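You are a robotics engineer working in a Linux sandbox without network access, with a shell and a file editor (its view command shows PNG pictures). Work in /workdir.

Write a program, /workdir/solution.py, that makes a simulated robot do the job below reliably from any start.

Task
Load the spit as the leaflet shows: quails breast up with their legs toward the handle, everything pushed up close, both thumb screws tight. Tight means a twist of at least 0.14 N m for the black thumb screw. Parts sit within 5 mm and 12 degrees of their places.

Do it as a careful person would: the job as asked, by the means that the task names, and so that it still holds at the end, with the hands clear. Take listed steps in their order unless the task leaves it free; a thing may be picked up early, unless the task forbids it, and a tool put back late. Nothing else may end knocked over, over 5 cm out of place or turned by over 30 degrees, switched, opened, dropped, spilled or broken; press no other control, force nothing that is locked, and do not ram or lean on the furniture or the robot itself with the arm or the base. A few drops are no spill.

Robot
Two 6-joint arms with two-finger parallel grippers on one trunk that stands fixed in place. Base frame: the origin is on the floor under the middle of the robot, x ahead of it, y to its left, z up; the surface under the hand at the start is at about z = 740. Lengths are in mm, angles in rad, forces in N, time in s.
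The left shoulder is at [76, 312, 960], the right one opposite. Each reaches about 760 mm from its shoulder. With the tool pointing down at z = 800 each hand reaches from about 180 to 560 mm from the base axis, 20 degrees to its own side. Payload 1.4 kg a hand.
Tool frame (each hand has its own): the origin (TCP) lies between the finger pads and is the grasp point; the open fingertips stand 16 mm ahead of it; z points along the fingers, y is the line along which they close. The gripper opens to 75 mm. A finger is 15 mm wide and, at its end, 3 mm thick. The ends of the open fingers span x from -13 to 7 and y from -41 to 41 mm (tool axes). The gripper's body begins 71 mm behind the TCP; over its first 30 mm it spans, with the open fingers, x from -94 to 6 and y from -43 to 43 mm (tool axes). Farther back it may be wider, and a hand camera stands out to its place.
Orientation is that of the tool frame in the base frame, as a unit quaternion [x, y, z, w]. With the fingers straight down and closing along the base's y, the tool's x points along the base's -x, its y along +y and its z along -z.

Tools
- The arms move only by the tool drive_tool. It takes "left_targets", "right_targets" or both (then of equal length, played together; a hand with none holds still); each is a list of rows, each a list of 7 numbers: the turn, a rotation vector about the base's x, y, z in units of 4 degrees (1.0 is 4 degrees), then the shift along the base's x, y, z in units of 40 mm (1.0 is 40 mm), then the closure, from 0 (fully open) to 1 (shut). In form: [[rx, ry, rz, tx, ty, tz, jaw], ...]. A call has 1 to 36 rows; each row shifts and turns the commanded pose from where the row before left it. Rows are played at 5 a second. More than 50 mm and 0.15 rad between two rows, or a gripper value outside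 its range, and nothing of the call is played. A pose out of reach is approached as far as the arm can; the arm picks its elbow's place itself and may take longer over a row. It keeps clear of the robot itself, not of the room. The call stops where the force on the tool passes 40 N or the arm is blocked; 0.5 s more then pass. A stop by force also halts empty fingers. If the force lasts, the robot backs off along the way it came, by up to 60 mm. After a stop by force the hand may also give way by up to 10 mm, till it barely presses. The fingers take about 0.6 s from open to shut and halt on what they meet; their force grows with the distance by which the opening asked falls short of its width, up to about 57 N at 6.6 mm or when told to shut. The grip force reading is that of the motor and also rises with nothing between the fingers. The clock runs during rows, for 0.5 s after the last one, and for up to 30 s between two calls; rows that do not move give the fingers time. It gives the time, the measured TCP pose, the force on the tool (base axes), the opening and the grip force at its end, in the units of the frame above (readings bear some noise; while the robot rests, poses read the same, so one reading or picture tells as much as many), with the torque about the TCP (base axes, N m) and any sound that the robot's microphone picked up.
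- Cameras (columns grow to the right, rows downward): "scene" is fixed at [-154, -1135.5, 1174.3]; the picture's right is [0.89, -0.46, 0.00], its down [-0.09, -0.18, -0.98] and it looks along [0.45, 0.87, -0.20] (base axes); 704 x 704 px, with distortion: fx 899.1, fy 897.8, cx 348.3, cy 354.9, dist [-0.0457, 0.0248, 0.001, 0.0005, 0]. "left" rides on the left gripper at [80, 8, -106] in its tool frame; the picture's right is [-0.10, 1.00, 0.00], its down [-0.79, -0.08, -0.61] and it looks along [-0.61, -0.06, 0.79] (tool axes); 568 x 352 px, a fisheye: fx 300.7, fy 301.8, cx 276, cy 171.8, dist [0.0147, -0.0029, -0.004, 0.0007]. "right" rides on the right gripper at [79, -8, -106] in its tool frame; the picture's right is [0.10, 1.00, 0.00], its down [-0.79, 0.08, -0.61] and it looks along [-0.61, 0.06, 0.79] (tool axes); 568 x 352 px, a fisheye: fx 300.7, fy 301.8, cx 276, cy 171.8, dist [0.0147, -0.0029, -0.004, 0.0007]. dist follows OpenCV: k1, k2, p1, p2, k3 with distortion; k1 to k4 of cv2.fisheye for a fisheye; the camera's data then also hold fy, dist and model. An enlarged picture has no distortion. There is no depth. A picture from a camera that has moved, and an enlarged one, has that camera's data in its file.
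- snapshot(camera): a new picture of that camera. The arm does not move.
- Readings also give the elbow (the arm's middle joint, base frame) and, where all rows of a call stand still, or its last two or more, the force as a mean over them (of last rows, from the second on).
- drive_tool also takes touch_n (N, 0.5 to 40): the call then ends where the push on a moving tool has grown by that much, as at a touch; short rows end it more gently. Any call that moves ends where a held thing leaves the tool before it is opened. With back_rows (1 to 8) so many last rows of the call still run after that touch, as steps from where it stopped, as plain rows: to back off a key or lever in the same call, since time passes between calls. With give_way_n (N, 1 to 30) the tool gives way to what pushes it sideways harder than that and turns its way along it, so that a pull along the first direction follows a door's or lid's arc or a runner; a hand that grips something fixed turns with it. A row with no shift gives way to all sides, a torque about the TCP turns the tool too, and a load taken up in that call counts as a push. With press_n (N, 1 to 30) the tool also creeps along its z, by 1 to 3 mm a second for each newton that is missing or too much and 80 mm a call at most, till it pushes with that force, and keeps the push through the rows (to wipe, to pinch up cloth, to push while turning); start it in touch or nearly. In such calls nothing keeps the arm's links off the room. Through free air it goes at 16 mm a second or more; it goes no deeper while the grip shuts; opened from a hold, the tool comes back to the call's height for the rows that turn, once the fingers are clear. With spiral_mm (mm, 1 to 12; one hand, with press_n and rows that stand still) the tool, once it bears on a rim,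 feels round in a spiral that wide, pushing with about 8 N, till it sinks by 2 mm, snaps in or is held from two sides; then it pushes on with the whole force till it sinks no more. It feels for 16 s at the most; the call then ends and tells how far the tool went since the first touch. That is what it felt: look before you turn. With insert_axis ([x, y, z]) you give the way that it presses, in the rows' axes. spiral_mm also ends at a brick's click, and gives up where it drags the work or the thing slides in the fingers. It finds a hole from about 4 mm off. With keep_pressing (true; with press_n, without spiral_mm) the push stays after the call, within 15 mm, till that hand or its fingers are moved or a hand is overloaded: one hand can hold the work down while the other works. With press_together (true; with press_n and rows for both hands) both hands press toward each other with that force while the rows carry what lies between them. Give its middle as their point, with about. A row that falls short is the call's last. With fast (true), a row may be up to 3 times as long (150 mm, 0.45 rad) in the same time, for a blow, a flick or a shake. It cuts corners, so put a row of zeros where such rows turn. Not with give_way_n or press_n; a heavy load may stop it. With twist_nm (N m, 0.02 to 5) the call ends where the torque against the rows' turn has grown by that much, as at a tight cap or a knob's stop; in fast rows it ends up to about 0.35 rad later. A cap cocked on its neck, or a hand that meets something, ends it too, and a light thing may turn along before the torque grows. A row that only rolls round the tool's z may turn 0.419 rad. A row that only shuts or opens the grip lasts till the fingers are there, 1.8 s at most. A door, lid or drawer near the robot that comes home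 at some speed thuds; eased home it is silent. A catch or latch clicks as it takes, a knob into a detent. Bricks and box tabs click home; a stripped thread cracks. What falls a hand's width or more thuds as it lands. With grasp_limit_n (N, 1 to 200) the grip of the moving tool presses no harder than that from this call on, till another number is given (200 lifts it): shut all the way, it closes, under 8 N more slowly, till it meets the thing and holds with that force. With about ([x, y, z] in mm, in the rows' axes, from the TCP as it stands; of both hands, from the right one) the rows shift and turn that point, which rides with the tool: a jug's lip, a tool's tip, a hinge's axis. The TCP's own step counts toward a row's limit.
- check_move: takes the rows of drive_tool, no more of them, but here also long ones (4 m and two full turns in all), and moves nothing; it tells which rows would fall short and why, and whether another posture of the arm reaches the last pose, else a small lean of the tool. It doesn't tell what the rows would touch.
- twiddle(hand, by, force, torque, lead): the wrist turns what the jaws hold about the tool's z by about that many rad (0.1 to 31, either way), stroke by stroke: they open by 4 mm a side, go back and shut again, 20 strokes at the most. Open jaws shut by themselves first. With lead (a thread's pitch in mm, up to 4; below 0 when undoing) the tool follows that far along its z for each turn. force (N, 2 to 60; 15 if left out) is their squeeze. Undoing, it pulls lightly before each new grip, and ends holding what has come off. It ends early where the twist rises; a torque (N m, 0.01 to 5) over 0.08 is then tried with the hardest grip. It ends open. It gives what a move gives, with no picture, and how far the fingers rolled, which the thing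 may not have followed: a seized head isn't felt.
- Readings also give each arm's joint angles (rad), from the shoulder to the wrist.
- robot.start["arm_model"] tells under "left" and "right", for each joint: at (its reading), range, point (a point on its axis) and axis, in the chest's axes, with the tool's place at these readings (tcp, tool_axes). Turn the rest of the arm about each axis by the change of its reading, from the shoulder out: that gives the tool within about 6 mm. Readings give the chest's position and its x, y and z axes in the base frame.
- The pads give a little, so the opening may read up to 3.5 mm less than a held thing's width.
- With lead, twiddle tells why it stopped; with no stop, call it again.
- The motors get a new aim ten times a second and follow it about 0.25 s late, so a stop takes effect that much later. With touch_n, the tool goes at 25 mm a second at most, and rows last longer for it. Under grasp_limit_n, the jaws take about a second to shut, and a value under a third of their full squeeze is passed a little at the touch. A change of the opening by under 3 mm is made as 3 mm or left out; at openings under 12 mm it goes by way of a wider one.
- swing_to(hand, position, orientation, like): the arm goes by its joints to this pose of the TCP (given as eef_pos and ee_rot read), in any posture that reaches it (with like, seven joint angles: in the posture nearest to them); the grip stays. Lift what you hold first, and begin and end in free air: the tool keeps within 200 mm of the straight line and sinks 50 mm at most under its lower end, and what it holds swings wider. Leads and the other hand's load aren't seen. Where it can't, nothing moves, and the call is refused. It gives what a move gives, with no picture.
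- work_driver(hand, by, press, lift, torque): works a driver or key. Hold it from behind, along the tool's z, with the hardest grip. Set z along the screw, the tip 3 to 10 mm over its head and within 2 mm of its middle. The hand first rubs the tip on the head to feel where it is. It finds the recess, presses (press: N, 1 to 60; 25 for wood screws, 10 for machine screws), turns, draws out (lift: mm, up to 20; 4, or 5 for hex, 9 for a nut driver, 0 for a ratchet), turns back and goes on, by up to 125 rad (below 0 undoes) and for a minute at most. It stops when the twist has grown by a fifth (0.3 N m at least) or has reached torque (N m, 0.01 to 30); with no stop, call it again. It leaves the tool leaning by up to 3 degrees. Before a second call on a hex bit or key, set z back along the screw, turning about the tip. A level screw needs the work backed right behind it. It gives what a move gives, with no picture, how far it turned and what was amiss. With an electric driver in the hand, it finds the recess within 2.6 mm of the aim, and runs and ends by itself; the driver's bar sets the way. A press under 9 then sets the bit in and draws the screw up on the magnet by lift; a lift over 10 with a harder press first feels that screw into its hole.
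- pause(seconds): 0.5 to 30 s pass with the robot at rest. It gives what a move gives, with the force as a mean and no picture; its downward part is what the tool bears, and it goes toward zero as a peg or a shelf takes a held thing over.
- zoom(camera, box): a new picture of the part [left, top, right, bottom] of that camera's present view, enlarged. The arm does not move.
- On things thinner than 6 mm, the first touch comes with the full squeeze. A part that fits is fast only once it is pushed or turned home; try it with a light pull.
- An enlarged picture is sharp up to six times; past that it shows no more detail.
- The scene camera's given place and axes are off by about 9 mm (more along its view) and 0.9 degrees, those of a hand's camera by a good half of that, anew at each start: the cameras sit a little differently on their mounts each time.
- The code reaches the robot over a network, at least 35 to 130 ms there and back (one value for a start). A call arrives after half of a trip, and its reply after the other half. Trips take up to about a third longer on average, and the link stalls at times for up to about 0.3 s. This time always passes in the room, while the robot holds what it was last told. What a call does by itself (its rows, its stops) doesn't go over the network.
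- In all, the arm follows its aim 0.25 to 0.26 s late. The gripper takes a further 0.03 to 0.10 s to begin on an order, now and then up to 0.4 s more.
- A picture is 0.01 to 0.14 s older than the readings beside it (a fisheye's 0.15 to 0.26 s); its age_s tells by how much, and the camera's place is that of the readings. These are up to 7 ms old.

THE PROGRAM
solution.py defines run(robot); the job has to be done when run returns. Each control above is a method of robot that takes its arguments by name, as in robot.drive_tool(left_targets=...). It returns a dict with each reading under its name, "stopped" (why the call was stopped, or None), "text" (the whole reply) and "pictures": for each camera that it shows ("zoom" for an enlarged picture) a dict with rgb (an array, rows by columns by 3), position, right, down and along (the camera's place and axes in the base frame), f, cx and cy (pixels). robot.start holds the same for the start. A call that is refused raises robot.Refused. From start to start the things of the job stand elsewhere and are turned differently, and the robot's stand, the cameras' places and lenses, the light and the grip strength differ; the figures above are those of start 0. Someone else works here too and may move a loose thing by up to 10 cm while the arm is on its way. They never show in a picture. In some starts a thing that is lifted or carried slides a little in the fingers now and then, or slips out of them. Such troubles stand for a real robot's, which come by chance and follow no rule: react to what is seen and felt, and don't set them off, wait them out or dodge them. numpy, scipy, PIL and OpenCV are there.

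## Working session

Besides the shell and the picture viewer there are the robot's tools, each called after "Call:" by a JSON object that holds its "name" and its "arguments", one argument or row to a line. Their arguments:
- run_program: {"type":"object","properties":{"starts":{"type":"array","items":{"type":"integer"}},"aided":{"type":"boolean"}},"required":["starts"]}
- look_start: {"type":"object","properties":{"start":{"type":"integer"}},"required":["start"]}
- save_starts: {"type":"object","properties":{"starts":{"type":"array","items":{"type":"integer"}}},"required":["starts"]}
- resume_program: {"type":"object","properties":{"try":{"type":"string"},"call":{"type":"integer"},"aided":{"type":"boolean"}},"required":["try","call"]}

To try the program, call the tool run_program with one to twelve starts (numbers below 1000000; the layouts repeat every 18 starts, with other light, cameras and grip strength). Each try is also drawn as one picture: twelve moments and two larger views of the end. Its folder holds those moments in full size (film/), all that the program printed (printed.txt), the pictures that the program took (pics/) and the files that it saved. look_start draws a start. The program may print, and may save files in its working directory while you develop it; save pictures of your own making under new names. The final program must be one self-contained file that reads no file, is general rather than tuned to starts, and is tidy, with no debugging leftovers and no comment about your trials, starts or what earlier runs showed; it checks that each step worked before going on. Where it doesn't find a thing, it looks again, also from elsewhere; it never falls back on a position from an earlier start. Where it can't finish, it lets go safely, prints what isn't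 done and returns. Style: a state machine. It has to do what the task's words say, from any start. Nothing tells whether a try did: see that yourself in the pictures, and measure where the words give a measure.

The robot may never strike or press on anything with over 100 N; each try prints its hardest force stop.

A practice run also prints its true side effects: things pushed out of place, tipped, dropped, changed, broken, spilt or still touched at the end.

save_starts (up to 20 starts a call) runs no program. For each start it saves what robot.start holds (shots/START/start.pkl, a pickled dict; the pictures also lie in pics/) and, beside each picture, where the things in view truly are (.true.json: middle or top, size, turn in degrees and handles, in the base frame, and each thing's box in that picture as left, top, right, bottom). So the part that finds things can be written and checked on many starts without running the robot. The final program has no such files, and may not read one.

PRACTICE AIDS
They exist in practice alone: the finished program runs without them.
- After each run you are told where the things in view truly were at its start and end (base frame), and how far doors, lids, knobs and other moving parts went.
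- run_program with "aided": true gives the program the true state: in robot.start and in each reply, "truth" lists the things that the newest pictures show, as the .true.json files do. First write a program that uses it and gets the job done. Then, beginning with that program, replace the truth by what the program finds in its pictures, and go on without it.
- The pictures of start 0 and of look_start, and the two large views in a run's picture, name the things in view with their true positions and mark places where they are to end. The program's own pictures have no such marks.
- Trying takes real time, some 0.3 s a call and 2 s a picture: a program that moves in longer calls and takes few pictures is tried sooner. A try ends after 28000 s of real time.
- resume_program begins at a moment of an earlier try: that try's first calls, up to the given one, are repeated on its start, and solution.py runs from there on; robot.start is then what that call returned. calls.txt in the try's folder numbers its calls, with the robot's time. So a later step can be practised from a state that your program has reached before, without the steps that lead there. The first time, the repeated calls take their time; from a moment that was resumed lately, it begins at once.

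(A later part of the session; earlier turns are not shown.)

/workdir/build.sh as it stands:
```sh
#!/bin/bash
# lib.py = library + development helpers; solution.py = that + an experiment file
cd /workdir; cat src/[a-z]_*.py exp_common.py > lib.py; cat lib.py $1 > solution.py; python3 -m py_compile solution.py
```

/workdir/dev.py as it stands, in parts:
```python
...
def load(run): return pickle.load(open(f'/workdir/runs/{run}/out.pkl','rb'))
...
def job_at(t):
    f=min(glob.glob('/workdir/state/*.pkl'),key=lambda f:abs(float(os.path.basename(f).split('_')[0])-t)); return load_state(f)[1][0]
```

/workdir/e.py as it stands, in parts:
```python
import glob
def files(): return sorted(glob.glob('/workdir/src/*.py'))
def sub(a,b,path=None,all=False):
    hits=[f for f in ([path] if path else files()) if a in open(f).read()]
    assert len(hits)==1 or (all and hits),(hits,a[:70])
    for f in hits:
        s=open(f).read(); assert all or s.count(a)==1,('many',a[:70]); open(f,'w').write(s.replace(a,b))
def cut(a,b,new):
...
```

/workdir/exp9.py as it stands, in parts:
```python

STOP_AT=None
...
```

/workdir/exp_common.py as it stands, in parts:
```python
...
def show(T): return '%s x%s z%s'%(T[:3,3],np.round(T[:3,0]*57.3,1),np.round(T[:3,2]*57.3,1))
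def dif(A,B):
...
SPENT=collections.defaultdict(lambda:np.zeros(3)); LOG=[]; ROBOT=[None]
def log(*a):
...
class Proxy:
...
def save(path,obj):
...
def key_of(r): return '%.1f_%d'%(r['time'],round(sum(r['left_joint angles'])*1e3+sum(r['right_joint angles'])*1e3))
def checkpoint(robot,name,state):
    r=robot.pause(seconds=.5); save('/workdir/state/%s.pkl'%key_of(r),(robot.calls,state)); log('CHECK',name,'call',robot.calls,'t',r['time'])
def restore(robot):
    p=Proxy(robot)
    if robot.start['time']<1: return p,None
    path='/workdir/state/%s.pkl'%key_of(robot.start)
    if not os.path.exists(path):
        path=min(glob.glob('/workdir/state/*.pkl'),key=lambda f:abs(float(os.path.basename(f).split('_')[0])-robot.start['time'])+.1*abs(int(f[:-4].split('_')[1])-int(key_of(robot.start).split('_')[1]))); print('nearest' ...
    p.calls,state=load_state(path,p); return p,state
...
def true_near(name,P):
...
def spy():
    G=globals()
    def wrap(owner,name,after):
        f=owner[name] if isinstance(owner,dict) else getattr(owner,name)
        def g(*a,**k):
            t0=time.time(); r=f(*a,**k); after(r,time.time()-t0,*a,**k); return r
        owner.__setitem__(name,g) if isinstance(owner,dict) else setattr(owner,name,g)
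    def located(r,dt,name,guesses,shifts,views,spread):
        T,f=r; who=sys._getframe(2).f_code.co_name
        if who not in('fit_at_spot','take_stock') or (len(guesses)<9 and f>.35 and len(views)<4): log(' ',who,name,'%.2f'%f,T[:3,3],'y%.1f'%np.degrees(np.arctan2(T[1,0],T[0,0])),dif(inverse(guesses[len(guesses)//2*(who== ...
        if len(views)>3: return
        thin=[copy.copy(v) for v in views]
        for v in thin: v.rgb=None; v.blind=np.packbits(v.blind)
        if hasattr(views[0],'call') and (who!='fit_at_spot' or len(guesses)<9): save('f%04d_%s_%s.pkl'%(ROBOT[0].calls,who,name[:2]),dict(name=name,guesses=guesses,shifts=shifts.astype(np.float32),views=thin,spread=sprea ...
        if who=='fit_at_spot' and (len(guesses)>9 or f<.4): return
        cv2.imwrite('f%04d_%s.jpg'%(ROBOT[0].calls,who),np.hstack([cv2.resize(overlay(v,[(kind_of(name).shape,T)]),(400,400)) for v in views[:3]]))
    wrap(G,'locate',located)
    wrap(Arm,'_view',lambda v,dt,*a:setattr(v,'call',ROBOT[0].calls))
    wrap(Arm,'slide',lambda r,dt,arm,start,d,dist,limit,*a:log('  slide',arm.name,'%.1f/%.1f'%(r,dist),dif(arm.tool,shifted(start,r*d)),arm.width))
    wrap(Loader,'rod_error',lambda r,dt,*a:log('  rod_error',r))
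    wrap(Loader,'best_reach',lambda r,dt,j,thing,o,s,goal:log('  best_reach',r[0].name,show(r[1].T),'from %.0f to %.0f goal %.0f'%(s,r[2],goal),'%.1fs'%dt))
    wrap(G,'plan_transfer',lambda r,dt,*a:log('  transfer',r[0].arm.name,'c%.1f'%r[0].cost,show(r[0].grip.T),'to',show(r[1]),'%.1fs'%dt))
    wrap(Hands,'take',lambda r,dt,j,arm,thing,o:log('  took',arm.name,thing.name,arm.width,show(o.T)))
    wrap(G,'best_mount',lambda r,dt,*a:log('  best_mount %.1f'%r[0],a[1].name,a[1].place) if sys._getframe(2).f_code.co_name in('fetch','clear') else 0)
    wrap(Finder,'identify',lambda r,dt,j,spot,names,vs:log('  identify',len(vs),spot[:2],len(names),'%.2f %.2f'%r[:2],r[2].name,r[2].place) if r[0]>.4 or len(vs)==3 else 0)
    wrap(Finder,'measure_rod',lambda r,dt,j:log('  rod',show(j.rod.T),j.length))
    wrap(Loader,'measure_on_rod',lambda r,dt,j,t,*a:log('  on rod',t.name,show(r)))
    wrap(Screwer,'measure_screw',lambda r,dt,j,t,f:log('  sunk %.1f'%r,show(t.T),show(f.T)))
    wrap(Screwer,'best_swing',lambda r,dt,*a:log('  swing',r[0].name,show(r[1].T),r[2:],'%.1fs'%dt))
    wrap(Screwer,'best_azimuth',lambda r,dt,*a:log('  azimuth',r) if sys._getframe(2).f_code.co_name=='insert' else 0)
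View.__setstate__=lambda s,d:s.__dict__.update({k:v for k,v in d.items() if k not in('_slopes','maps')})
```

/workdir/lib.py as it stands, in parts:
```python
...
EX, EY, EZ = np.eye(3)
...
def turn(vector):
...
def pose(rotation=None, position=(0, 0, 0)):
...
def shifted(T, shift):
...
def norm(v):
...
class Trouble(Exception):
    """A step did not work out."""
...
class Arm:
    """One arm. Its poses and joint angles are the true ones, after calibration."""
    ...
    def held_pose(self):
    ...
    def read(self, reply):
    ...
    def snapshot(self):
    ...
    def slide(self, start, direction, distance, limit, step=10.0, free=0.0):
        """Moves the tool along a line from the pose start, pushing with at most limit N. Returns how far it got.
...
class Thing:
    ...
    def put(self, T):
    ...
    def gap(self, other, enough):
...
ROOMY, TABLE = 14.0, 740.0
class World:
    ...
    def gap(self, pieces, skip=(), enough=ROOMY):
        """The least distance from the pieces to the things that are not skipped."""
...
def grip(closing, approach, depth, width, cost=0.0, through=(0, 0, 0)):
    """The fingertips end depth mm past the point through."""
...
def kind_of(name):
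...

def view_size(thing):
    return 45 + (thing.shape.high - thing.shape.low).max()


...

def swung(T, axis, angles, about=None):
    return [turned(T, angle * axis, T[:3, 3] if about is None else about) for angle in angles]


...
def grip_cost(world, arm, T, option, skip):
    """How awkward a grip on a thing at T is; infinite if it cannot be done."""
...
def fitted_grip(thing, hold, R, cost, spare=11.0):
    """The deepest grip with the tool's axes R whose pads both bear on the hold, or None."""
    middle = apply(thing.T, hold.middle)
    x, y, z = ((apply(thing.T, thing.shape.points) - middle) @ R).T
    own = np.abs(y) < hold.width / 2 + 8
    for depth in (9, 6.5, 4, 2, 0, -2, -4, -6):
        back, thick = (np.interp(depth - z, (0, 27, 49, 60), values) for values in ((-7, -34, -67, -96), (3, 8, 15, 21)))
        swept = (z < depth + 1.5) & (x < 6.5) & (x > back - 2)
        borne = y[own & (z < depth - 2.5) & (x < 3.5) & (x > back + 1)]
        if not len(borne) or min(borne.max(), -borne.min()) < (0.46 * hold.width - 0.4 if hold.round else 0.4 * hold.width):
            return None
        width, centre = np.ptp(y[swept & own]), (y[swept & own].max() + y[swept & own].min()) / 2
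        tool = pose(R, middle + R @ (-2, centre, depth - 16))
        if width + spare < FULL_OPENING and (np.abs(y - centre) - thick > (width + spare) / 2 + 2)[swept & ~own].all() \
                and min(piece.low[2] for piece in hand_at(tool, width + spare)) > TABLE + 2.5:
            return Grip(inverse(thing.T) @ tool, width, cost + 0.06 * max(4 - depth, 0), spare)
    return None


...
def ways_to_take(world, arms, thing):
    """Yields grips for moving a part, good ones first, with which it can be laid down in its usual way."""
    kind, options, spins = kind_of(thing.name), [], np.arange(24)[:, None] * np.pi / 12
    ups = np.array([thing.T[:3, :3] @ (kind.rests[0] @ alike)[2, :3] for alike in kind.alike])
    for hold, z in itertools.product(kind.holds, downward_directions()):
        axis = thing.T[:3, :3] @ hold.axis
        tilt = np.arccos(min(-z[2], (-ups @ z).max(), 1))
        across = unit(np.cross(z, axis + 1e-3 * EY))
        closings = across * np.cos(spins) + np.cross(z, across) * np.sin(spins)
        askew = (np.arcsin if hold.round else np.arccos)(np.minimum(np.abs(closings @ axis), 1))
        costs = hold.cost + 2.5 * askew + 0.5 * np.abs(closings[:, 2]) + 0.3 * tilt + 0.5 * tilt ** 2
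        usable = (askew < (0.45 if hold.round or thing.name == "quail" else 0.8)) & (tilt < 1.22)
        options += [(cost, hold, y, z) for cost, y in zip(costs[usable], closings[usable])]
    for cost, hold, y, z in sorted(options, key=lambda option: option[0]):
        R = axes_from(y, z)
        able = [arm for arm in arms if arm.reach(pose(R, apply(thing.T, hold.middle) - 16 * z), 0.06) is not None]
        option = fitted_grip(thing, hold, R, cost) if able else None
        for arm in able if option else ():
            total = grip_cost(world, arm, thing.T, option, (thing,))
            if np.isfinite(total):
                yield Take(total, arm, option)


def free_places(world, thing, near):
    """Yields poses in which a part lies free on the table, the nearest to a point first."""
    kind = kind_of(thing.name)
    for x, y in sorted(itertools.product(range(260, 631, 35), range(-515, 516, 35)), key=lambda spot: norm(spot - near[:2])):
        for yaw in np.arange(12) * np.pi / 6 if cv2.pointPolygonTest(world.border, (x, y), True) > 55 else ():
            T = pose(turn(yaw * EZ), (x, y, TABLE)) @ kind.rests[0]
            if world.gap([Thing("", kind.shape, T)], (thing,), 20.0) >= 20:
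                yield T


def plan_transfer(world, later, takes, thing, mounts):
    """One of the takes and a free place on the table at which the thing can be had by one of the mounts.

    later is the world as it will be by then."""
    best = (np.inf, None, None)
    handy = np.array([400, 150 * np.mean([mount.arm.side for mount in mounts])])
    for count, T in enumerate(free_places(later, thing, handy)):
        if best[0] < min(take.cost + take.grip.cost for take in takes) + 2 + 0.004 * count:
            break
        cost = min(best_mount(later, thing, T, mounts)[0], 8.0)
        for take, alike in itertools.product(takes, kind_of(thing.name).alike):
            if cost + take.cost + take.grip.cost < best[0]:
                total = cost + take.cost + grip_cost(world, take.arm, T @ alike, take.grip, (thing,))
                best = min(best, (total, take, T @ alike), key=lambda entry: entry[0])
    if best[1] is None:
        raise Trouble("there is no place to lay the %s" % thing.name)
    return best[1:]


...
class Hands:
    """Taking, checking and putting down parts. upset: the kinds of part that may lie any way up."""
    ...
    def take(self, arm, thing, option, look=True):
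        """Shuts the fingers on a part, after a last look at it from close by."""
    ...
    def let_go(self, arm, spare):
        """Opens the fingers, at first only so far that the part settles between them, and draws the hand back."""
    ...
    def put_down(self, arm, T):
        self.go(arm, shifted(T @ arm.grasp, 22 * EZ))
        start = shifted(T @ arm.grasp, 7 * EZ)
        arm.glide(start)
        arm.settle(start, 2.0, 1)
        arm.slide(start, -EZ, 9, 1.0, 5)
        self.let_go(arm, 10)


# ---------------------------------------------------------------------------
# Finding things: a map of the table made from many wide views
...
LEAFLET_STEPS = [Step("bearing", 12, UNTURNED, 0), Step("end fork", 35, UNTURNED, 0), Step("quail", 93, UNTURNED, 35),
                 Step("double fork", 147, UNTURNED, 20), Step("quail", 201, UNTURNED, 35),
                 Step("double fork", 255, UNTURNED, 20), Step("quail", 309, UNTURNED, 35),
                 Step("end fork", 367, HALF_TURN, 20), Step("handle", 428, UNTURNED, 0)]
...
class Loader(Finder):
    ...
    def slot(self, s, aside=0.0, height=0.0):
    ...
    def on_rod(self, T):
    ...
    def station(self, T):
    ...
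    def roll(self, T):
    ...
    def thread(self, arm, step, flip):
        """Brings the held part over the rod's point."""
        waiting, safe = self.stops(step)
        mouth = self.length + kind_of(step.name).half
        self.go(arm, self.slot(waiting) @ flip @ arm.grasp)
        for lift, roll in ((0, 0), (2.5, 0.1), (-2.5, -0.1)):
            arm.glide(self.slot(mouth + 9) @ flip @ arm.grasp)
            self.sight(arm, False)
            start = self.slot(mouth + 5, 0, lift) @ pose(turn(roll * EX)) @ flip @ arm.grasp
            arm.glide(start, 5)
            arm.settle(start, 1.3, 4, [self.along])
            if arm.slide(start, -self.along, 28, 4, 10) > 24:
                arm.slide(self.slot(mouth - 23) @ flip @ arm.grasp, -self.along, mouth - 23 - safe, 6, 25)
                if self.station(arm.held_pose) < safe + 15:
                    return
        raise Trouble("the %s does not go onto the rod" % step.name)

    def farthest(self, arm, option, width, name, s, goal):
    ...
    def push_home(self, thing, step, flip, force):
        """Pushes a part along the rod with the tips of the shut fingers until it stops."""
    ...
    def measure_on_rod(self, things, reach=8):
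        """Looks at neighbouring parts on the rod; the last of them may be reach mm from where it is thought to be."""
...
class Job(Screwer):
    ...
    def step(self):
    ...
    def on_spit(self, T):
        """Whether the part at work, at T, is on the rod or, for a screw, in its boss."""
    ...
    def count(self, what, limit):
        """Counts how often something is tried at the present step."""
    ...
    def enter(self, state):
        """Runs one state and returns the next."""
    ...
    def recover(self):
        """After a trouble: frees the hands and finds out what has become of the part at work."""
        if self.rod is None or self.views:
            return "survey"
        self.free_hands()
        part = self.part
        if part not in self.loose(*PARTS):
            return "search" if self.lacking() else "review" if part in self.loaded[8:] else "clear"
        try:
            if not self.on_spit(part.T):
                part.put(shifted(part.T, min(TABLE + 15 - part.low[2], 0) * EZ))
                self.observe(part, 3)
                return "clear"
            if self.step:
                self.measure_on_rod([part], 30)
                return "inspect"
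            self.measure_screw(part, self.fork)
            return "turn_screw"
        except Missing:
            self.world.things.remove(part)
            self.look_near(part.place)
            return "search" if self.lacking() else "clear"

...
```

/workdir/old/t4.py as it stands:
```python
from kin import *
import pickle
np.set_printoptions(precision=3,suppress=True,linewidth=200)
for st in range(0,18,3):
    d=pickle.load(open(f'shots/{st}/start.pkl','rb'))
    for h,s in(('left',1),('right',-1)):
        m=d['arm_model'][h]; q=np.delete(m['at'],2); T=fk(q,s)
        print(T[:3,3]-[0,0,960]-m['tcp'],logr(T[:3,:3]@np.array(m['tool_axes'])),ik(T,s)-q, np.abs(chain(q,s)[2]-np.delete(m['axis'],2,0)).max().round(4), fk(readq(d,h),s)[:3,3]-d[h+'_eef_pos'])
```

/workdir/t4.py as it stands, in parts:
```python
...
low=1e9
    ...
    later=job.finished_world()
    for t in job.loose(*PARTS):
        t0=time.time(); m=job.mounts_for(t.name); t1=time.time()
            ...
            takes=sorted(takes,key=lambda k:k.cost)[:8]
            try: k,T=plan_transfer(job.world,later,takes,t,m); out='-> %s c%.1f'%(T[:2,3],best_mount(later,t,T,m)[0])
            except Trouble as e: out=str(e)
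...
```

View /workdir/v/a.png

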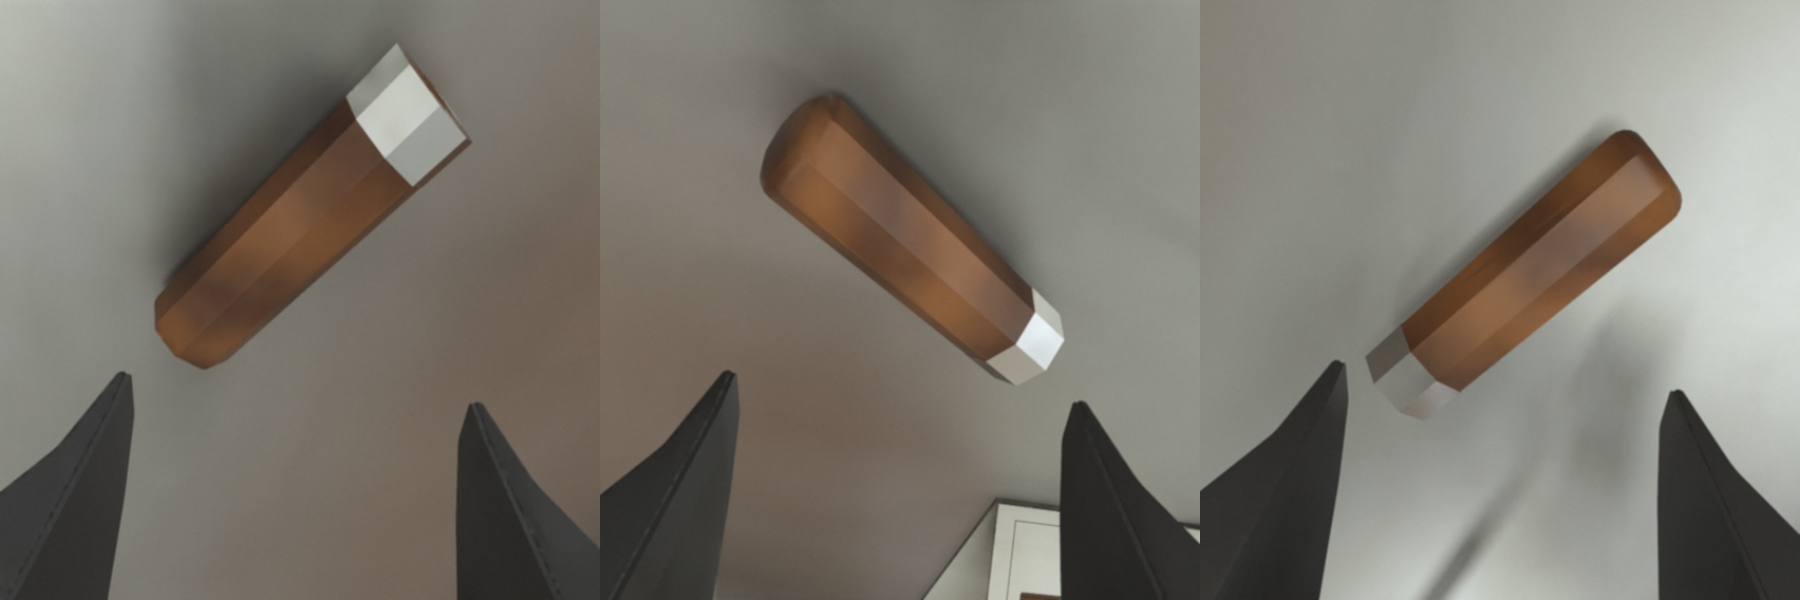

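```bash
cd /workdir && cp -r src old/src_ctx7 && python3 - <<'E'
from e import *
sub('''def swung(T, axis''','''def settled(name, T):
    """The pose in which a part comes to rest on the table when it is let go at T."""
    kind = kind_of(name)
    rest = max((rest @ alike for rest in kind.rests for alike in kind.alike), key=lambda rest: rest[2, :3] @ T[2, :3])
    R = T[:3, :3] @ rest[:3, :3].T
    return pose(turn(np.arctan2(R[1, 0] - R[0, 1], R[0, 0] + R[1, 1]) * EZ), np.r_[T[:2, 3], TABLE]) @ rest


def swung(T, axis''')
sub('''    for depth in (9, 6.5, 4, 2, 0, -2, -4, -6):
''','''    for depth in (9, 6.5, 4, 2, 0, -2, -4, -6)[2 * (thing.name == "handle"):]:
''')
sub('''            T = pose(turn(yaw * EZ), (x, y, TABLE)) @ kind.rests[0]
            if world.gap([Thing("", kind.shape, T)], (thing,), 20.0) >= 20:
                yield T
''','''            places = [pose(turn(yaw * EZ), (x, y, TABLE)) @ rest for rest in kind.rests[:1 + (thing.name == "handle")]]
            if world.gap([Thing("", kind.shape, places[0])], (thing,), 20.0) >= 20:
                yield from places


def ways_to_lay(name, T):
    """Poses at which to let go of a part, so that it comes to lie at T. The handle may tip over an edge on to it."""
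    lays = [T @ alike for alike in kind_of(name).alike]
    return lays + [shifted(lay @ pose(turn(roll * EX)), 4.5 * EZ) for lay in lays for roll in (-0.2, 0.2) if name == "handle"]
''')
sub('''        for take, alike in itertools.product(takes, kind_of(thing.name).alike):
            if cost + take.cost + take.grip.cost < best[0]:
                total = cost + take.cost + grip_cost(world, take.arm, T @ alike, take.grip, (thing,))
                best = min(best, (total, take, T @ alike), key=lambda entry: entry[0])
''','''        for take, lay in itertools.product(takes, ways_to_lay(thing.name, T)):
            if cost + take.cost + take.grip.cost < best[0]:
                total = cost + take.cost + grip_cost(world, take.arm, lay, take.grip, (thing,)) + 0.3 * (lay - T)[2, 3]
                best = min(best, (total, take, lay), key=lambda entry: entry[0])
''')
sub('''        arm.slide(start, -EZ, 9, 1.0, 5)
        self.let_go(arm, 10)
''','''        arm.slide(start, -EZ, 9, 1.0, 5)
        thing = arm.held
        self.let_go(arm, 10)
        thing.put(settled(thing.name, thing.T))
''')
sub('''                part.put(shifted(part.T, min(TABLE + 15 - part.low[2], 0) * EZ))
''','''                if part.low[2] > TABLE + 15:
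                    part.put(settled(part.name, part.T))
''')
sub('''        raise Trouble("the %s does not go onto the rod" % step.name)
''','''        if step.name == "handle":  # Its outside does not tell how its square socket lies: the other way, then.
            arm.grasp = pose(turn(np.pi / 4 * EX)) @ arm.grasp
        raise Trouble("the %s does not go onto the rod" % step.name)
''')
sub('''    ups = np.array([thing.T[:3, :3] @ (kind.rests[0] @ alike)[2, :3] for alike in kind.alike])
''','''    ups = np.array([thing.T[:3, :3] @ (rest @ alike)[2, :3] for rest in usual_rests(thing.name) for alike in kind.alike])
''')
sub('''for rest in kind.rests[:1 + (thing.name == "handle")]]''','''for rest in usual_rests(thing.name)]''')
sub('''def view_size(thing):''','''def usual_rests(name):
    return kind_of(name).rests[:2 if name == "handle" else 1]


def view_size(thing):''')
E
./build.sh exp9.py; sed -i "s/out='-> %s c%.1f'%(T\[:2,3\],best_mount(later,t,T,m)\[0\])/out='-> %s c%.1f'%(T[:3,3],best_mount(later,t,settled(t.name,T),m)[0])/; s/for t in job.loose(\*PARTS):/for t in job.loose(*os.environ.get('P',','.join(PARTS)).split(',')):/" t4.py; P=handle python3 t4.py 2 13 14 12 1 9 10
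```

```text
lowest 891.899620343785
2 handle [ 592. -299.] mounts 32 cinf takes 8 0.9 -> [ 505.  -305.   757.8] c1.0 t 0.0 0.1 1.6
13 handle [ 429. -375.] mounts 36 cinf takes 8 0.2 -> [ 575.  -270.   757.8] c1.5 t 0.0 0.1 1.6
14 handle [ 696. -381.] mounts 32 cinf takes 8 2.8 -> [ 505.  -130.   753.3] c1.2 t 0.0 1.0 0.3
12 handle [ 599. -263.] mounts 36 c2.7 takes 24 0.8  t 0.0 0.1 0.0
1 handle [ 591. -343.] mounts 68 cinf takes 8 0.6 -> [ 470.  -235.   753.3] c0.6 t 0.0 0.1 3.3
9 handle [ 626. -556.] mounts 48 cinf takes 8 0.9 -> [ 400.  -130.   753.3] c0.3 t 0.0 0.2 0.0
10 handle [476.  68.] mounts 56 cinf takes 8 0.3 -> [435.  -25.  753.3] c1.4 t 0.0 0.1 1.0
```

```bash
cd /workdir && python3 - <<'E'
s=open('exp_common.py').read()
i=s.index('def checkpoint('); j=s.index('def restore(')
s=s[:i]+'''def checkpoint(robot,name,state):
    r=robot.last if 'left_joint angles' in robot.last else robot.pause(seconds=.5)
    save('/workdir/state/%s.pkl'%key_of(r),(robot.calls,state)); log('CHECK',name,'call',robot.calls,'t',r['time'])
'''+s[j:]
i=s.index("    wrap(Arm,'_view'"); j=s.index("View.__setstate__")
s=s[:i]+'''    wrap(Arm,'_view',lambda v,dt,*a:setattr(v,'call',ROBOT[0].calls))
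    wrap(Arm,'slide',lambda r,dt,arm,start,d,dist,limit,*a,**k:log('  slide',arm.name,'%.1f/%.1f'%(r,dist),dif(arm.tool,shifted(start,r*d)),arm.width))
    wrap(Arm,'settle',lambda r,dt,arm,goal,tol=1,*a,**k:log('  settle miss %.1f'%r,dif(arm.tool,goal),sys._getframe(2).f_code.co_name) if r>1.5*tol else 0)
    wrap(Loader,'rod_error',lambda r,dt,*a:log('  rod_error',r))
    wrap(Loader,'sight',lambda r,dt,j,arm,th:log('  sight',show(j.on_rod(arm.held_pose)),'roll %.0f'%(57.3*j.roll(arm.held_pose))))
    wrap(Loader,'best_reach',lambda r,dt,j,thing,o,s,goal:log('  best_reach',r[0].name,show(r[1].T),'from %.0f to %.0f goal %.0f'%(s,r[2],goal),'%.1fs'%dt))
    wrap(G,'plan_transfer',lambda r,dt,*a:log('  transfer',r[0].arm.name,'c%.1f'%r[0].cost,show(r[0].grip.T),'to',show(r[1]),'%.1fs'%dt))
    wrap(Hands,'take',lambda r,dt,j,arm,thing,o,**k:log('  took',arm.name,thing.name,arm.width,show(o.T)))
    wrap(G,'best_mount',lambda r,dt,*a:log('  best_mount %.1f'%r[0],a[1].name,a[1].place) if sys._getframe(2).f_code.co_name in('fetch','clear') else 0)
    wrap(Finder,'identify',lambda r,dt,j,spot,names,vs:log('  identify',len(vs),spot[:2],len(names),'%.2f %.2f'%r[:2],r[2].name,r[2].place) if r[0]>.4 or len(vs)==3 else 0)
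    wrap(Finder,'measure_rod',lambda r,dt,j:log('  rod',show(j.rod.T),j.length))
    wrap(Loader,'measure_on_rod',lambda r,dt,j,ts,*a:[log('  on rod',t.name,show(j.on_rod(t.T)),'roll %.0f'%(57.3*j.roll(t.T)),true_near(t.name,t.place)) for t in ts])
    wrap(Screwer,'measure_screw',lambda r,dt,j,t,f:log('  sunk %.1f'%r,show(t.T),show(f.T),true_near('screw',t.place)))
    wrap(Screwer,'best_swing',lambda r,dt,*a:log('  swing',r[0].name,show(r[1].T),r[2:],'%.1fs'%dt))
    wrap(Screwer,'best_azimuth',lambda r,dt,*a:log('  azimuth',r) if sys._getframe(2).f_code.co_name=='insert' else 0)
    follow=Arm.follow
    def followed(arm,path,*a,**k):
        b=arm.tool; follow(arm,path,*a,**k)
        if 'twist_nm' in k: log('  stroke',dif(arm.tool,b),arm.torque*100,arm.width,arm.stopped)
    Arm.follow=followed
    let_go=Hands.let_go
    def letting(j,arm,spare):
        t=arm.held; up=t.name=='quail' and j.rod and j.on_spit(arm.held_pose)
        log('  let_go',t.name,show(j.on_rod(arm.held_pose)))
        if up and ROBOT[0].truth: ROBOT[0].snapshot(camera=arm.name); log('    before',true_near(t.name,arm.held_pose[:3,3]),'rod',j.rod.place,j.slot(j.station(arm.held_pose))[:3,3])
        let_go(j,arm,spare)
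        if up and ROBOT[0].truth: ROBOT[0].snapshot(camera=arm.name); log('    after',true_near(t.name,t.place))
    Hands.let_go=letting
    trouble=Trouble.__init__
    def troubled(e,*a):
        trouble(e,*a); log('TROUBLE',type(e).__name__,*a,[f.name for f in traceback.extract_stack()[-9:-1] if f.name not in('g','enter','run')])
    Trouble.__init__=troubled
'''+s[j:]
open('exp_common.py','w').write(s)
open('exp9.py','w').write('''
STOP_AT=None; MAX_TROUBLES=4; SHORT=[]; LIMIT=5400
def shorten():
    global LEAFLET_STEPS
    log('SHORT'); del LEAFLET_STEPS[2:7]
    LEAFLET_STEPS[2]=LEAFLET_STEPS[2]._replace(entry=0)
    def push(self):
        if len(self.loaded)==2: return 'inspect'
        self.push_home(self.part,self.step,self.flip,min(5*self.count("push the part home",6),25)); return 'inspect'
    def inspect(self,old=Job.inspect):
        if len(self.loaded)<2: return old(self)
        self.measure_on_rod([self.part]); self.loaded.append(self.part); return 'fetch'
    Job.push,Job.inspect=push,inspect
def run(robot):
    spy(); robot,saved=restore(robot)
    job,state=saved or (Job(robot),'survey')
    if not saved: job.short=any(norm(np.subtract(robot.start['left_eef_pos'],p))<.3 for p in SHORT)
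    if job.short: shorten()
    troubles=0; T0=time.time()
    try:
      while state and state!=STOP_AT:
        t0=time.time(); log('STATE',state,job.step.name if job.step else 'screw')
        state=job.enter(state); troubles+=state=='recover'
        if state not in('find_parts','finish',None): checkpoint(robot,'%s (%.0fs)'%(state,time.time()-t0),(job,state))
        if troubles>MAX_TROUBLES or time.time()-T0>LIMIT: print('cut off'); break
    except Exception: print(traceback.format_exc()[-500:]); log(traceback.format_exc())
    finally: log('SPENT %.0f'%(time.time()-T0),time.process_time(),dict(SPENT)); print('loaded',len(job.loaded),'screws',len(job.screws))
''')
E
python3 - <<'E'
import pickle
for s in range(18): print(s,pickle.load(open(f'/workdir/shots/{s}/start.pkl','rb'))['left_eef_pos'])
E
ls /workdir/state | wc -l; du -sh /workdir/state; which pyflakes; python3 -c "import pyflakes"
```

```text
0 [248.3, 483.6, 1010.1]
1 [290.1, 418.7, 1009.4]
2 [265.7, 457.6, 1010.6]
3 [290.6, 410.6, 1009.8]
4 [247.5, 479.0, 1010.8]
5 [289.2, 425.9, 1011.7]
6 [303.5, 134.8, 1014.2]
7 [273.7, 456.1, 1011.0]
8 [298.5, 155.8, 1012.8]
9 [308.0, 303.0, 1009.7]
10 [272.8, 440.9, 1009.6]
11 [282.5, 424.5, 1011.2]
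12 [270.3, 446.4, 1010.1]
13 [259.7, 461.7, 1011.2]
14 [293.0, 410.8, 1013.1]
15 [295.4, 159.8, 1012.6]
16 [275.2, 447.1, 1010.9]
17 [279.7, 427.4, 1010.4]
49
954M	/workdir/statewhich: no pyflakes in (/usr/local/sbin:/usr/local/bin:/usr/sbin:/usr/bin:/sbin:/bin)
Traceback (most recent call last):
  File "<string>", line 1, in <module>
    import pyflakes
ModuleNotFoundError: No module named 'pyflakes'
```

```bash
cd /workdir && find state -size +5M -delete; mkdir -p old/state043 && mv state/* old/state043/; sed -i "s#glob.glob('/workdir/state/\*.pkl'),key=lambda f:abs(float(os.path.basename(f).split('_')\[0\])-t))#glob.glob('/workdir/state/*.pkl')+glob.glob('/workdir/old/state043/*.pkl'),key=lambda f:abs(float(os.path.basename(f).split('_')[0])-t))#" dev.py
python3 - <<'E'
s=open('/workdir/exp9.py').read()
s=s.replace("SHORT=[]; LIMIT=5400","SHORT=[[272.8, 440.9, 1009.6],[247.5, 479.0, 1010.8],[265.7, 457.6, 1010.6]]; LIMIT=6300")
s=s.replace("self.measure_on_rod([self.part]);","self.measure_on_rod(self.loaded[2:]+[self.part]);")
open('/workdir/exp9.py','w').write(s)
E
cat > lint.py <<'E'
import ast,builtins,sys,symtable,glob
src=''.join(open(f).read() for f in sorted(glob.glob('/workdir/src/[a-z]_*.py')))
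tree=ast.parse(src); top=symtable.symtable(src,'x','exec'); G={s.get_name() for s in top.get_symbols() if s.is_assigned() or s.is_imported() or s.is_namespace()}|set(dir(builtins))
used=set()
def walk(t):
    for s in t.get_symbols():
        if s.is_referenced(): used.add(s.get_name())
        if s.is_global() and s.is_referenced() and s.get_name() not in G: print('undefined',s.get_name(),t.get_name())
    for c in t.get_children(): walk(c)
walk(top); print('unused globals',sorted(G-set(dir(builtins))-used))
defs={n.name for n in ast.walk(tree) if isinstance(n,ast.FunctionDef)}|{n.attr for n in ast.walk(tree) if isinstance(n,ast.Attribute) and isinstance(n.ctx,ast.Store)}
uses={n.attr for n in ast.walk(tree) if isinstance(n,ast.Attribute) and isinstance(n.ctx,ast.Load)}
own={n.attr for n in ast.walk(tree) if isinstance(n,ast.Attribute) and isinstance(n.value,ast.Name) and n.value.id in('self','arm','thing','view','world','part')}
print('unknown attrs',sorted(own-defs)); print('unused attrs',sorted(defs-uses-used))
sig={}
for c in ast.walk(tree):
    for n in getattr(c,'body',[]) if isinstance(getattr(c,'body',0),list) else []:
        if isinstance(n,ast.FunctionDef): sig.setdefault((n.name,isinstance(c,ast.ClassDef)),[]).append(n.args)
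for n in ast.walk(tree):
    if isinstance(n,ast.Call) and not any(isinstance(a,ast.Starred) for a in n.args):
        m=isinstance(n.func,ast.Attribute); name=n.func.attr if m else getattr(n.func,'id',0)
        if (name,m) in sig and not (m and getattr(n.func.value,'id',getattr(n.func.value,'attr',0)) in('np','cv2','robot')):
            def ok(a):
                ps=[p.arg for p in a.args][m:]; need=ps[:len(ps)-len(a.defaults)]; kw=[k.arg for k in n.keywords]
                return (len(n.args)<=len(ps) or a.vararg) and all(p in kw for p in need[len(n.args):]) and (a.kwarg or all(k in ps or k is None for k in kw))
            if not any(map(ok,sig[name,m])): print('bad call',name,n.lineno)
print('long lines',[i+1 for i,l in enumerate(src.split('\n')) if len(l)>130])
E
python3 lint.py; ./build.sh exp9.py
```

```text
unused globals []
unknown attrs ['CORNER', 'SIZE', 'STEP']
unused attrs ['__doc__', 'advance', 'change_hands', 'fetch', 'find_parts', 'give_up', 'inspect', 'on_level', 'push', 'recover', 'review', 'set_screw', 'shoot', 'torque', 'turn_screw']
bad call take 978
long lines []
```

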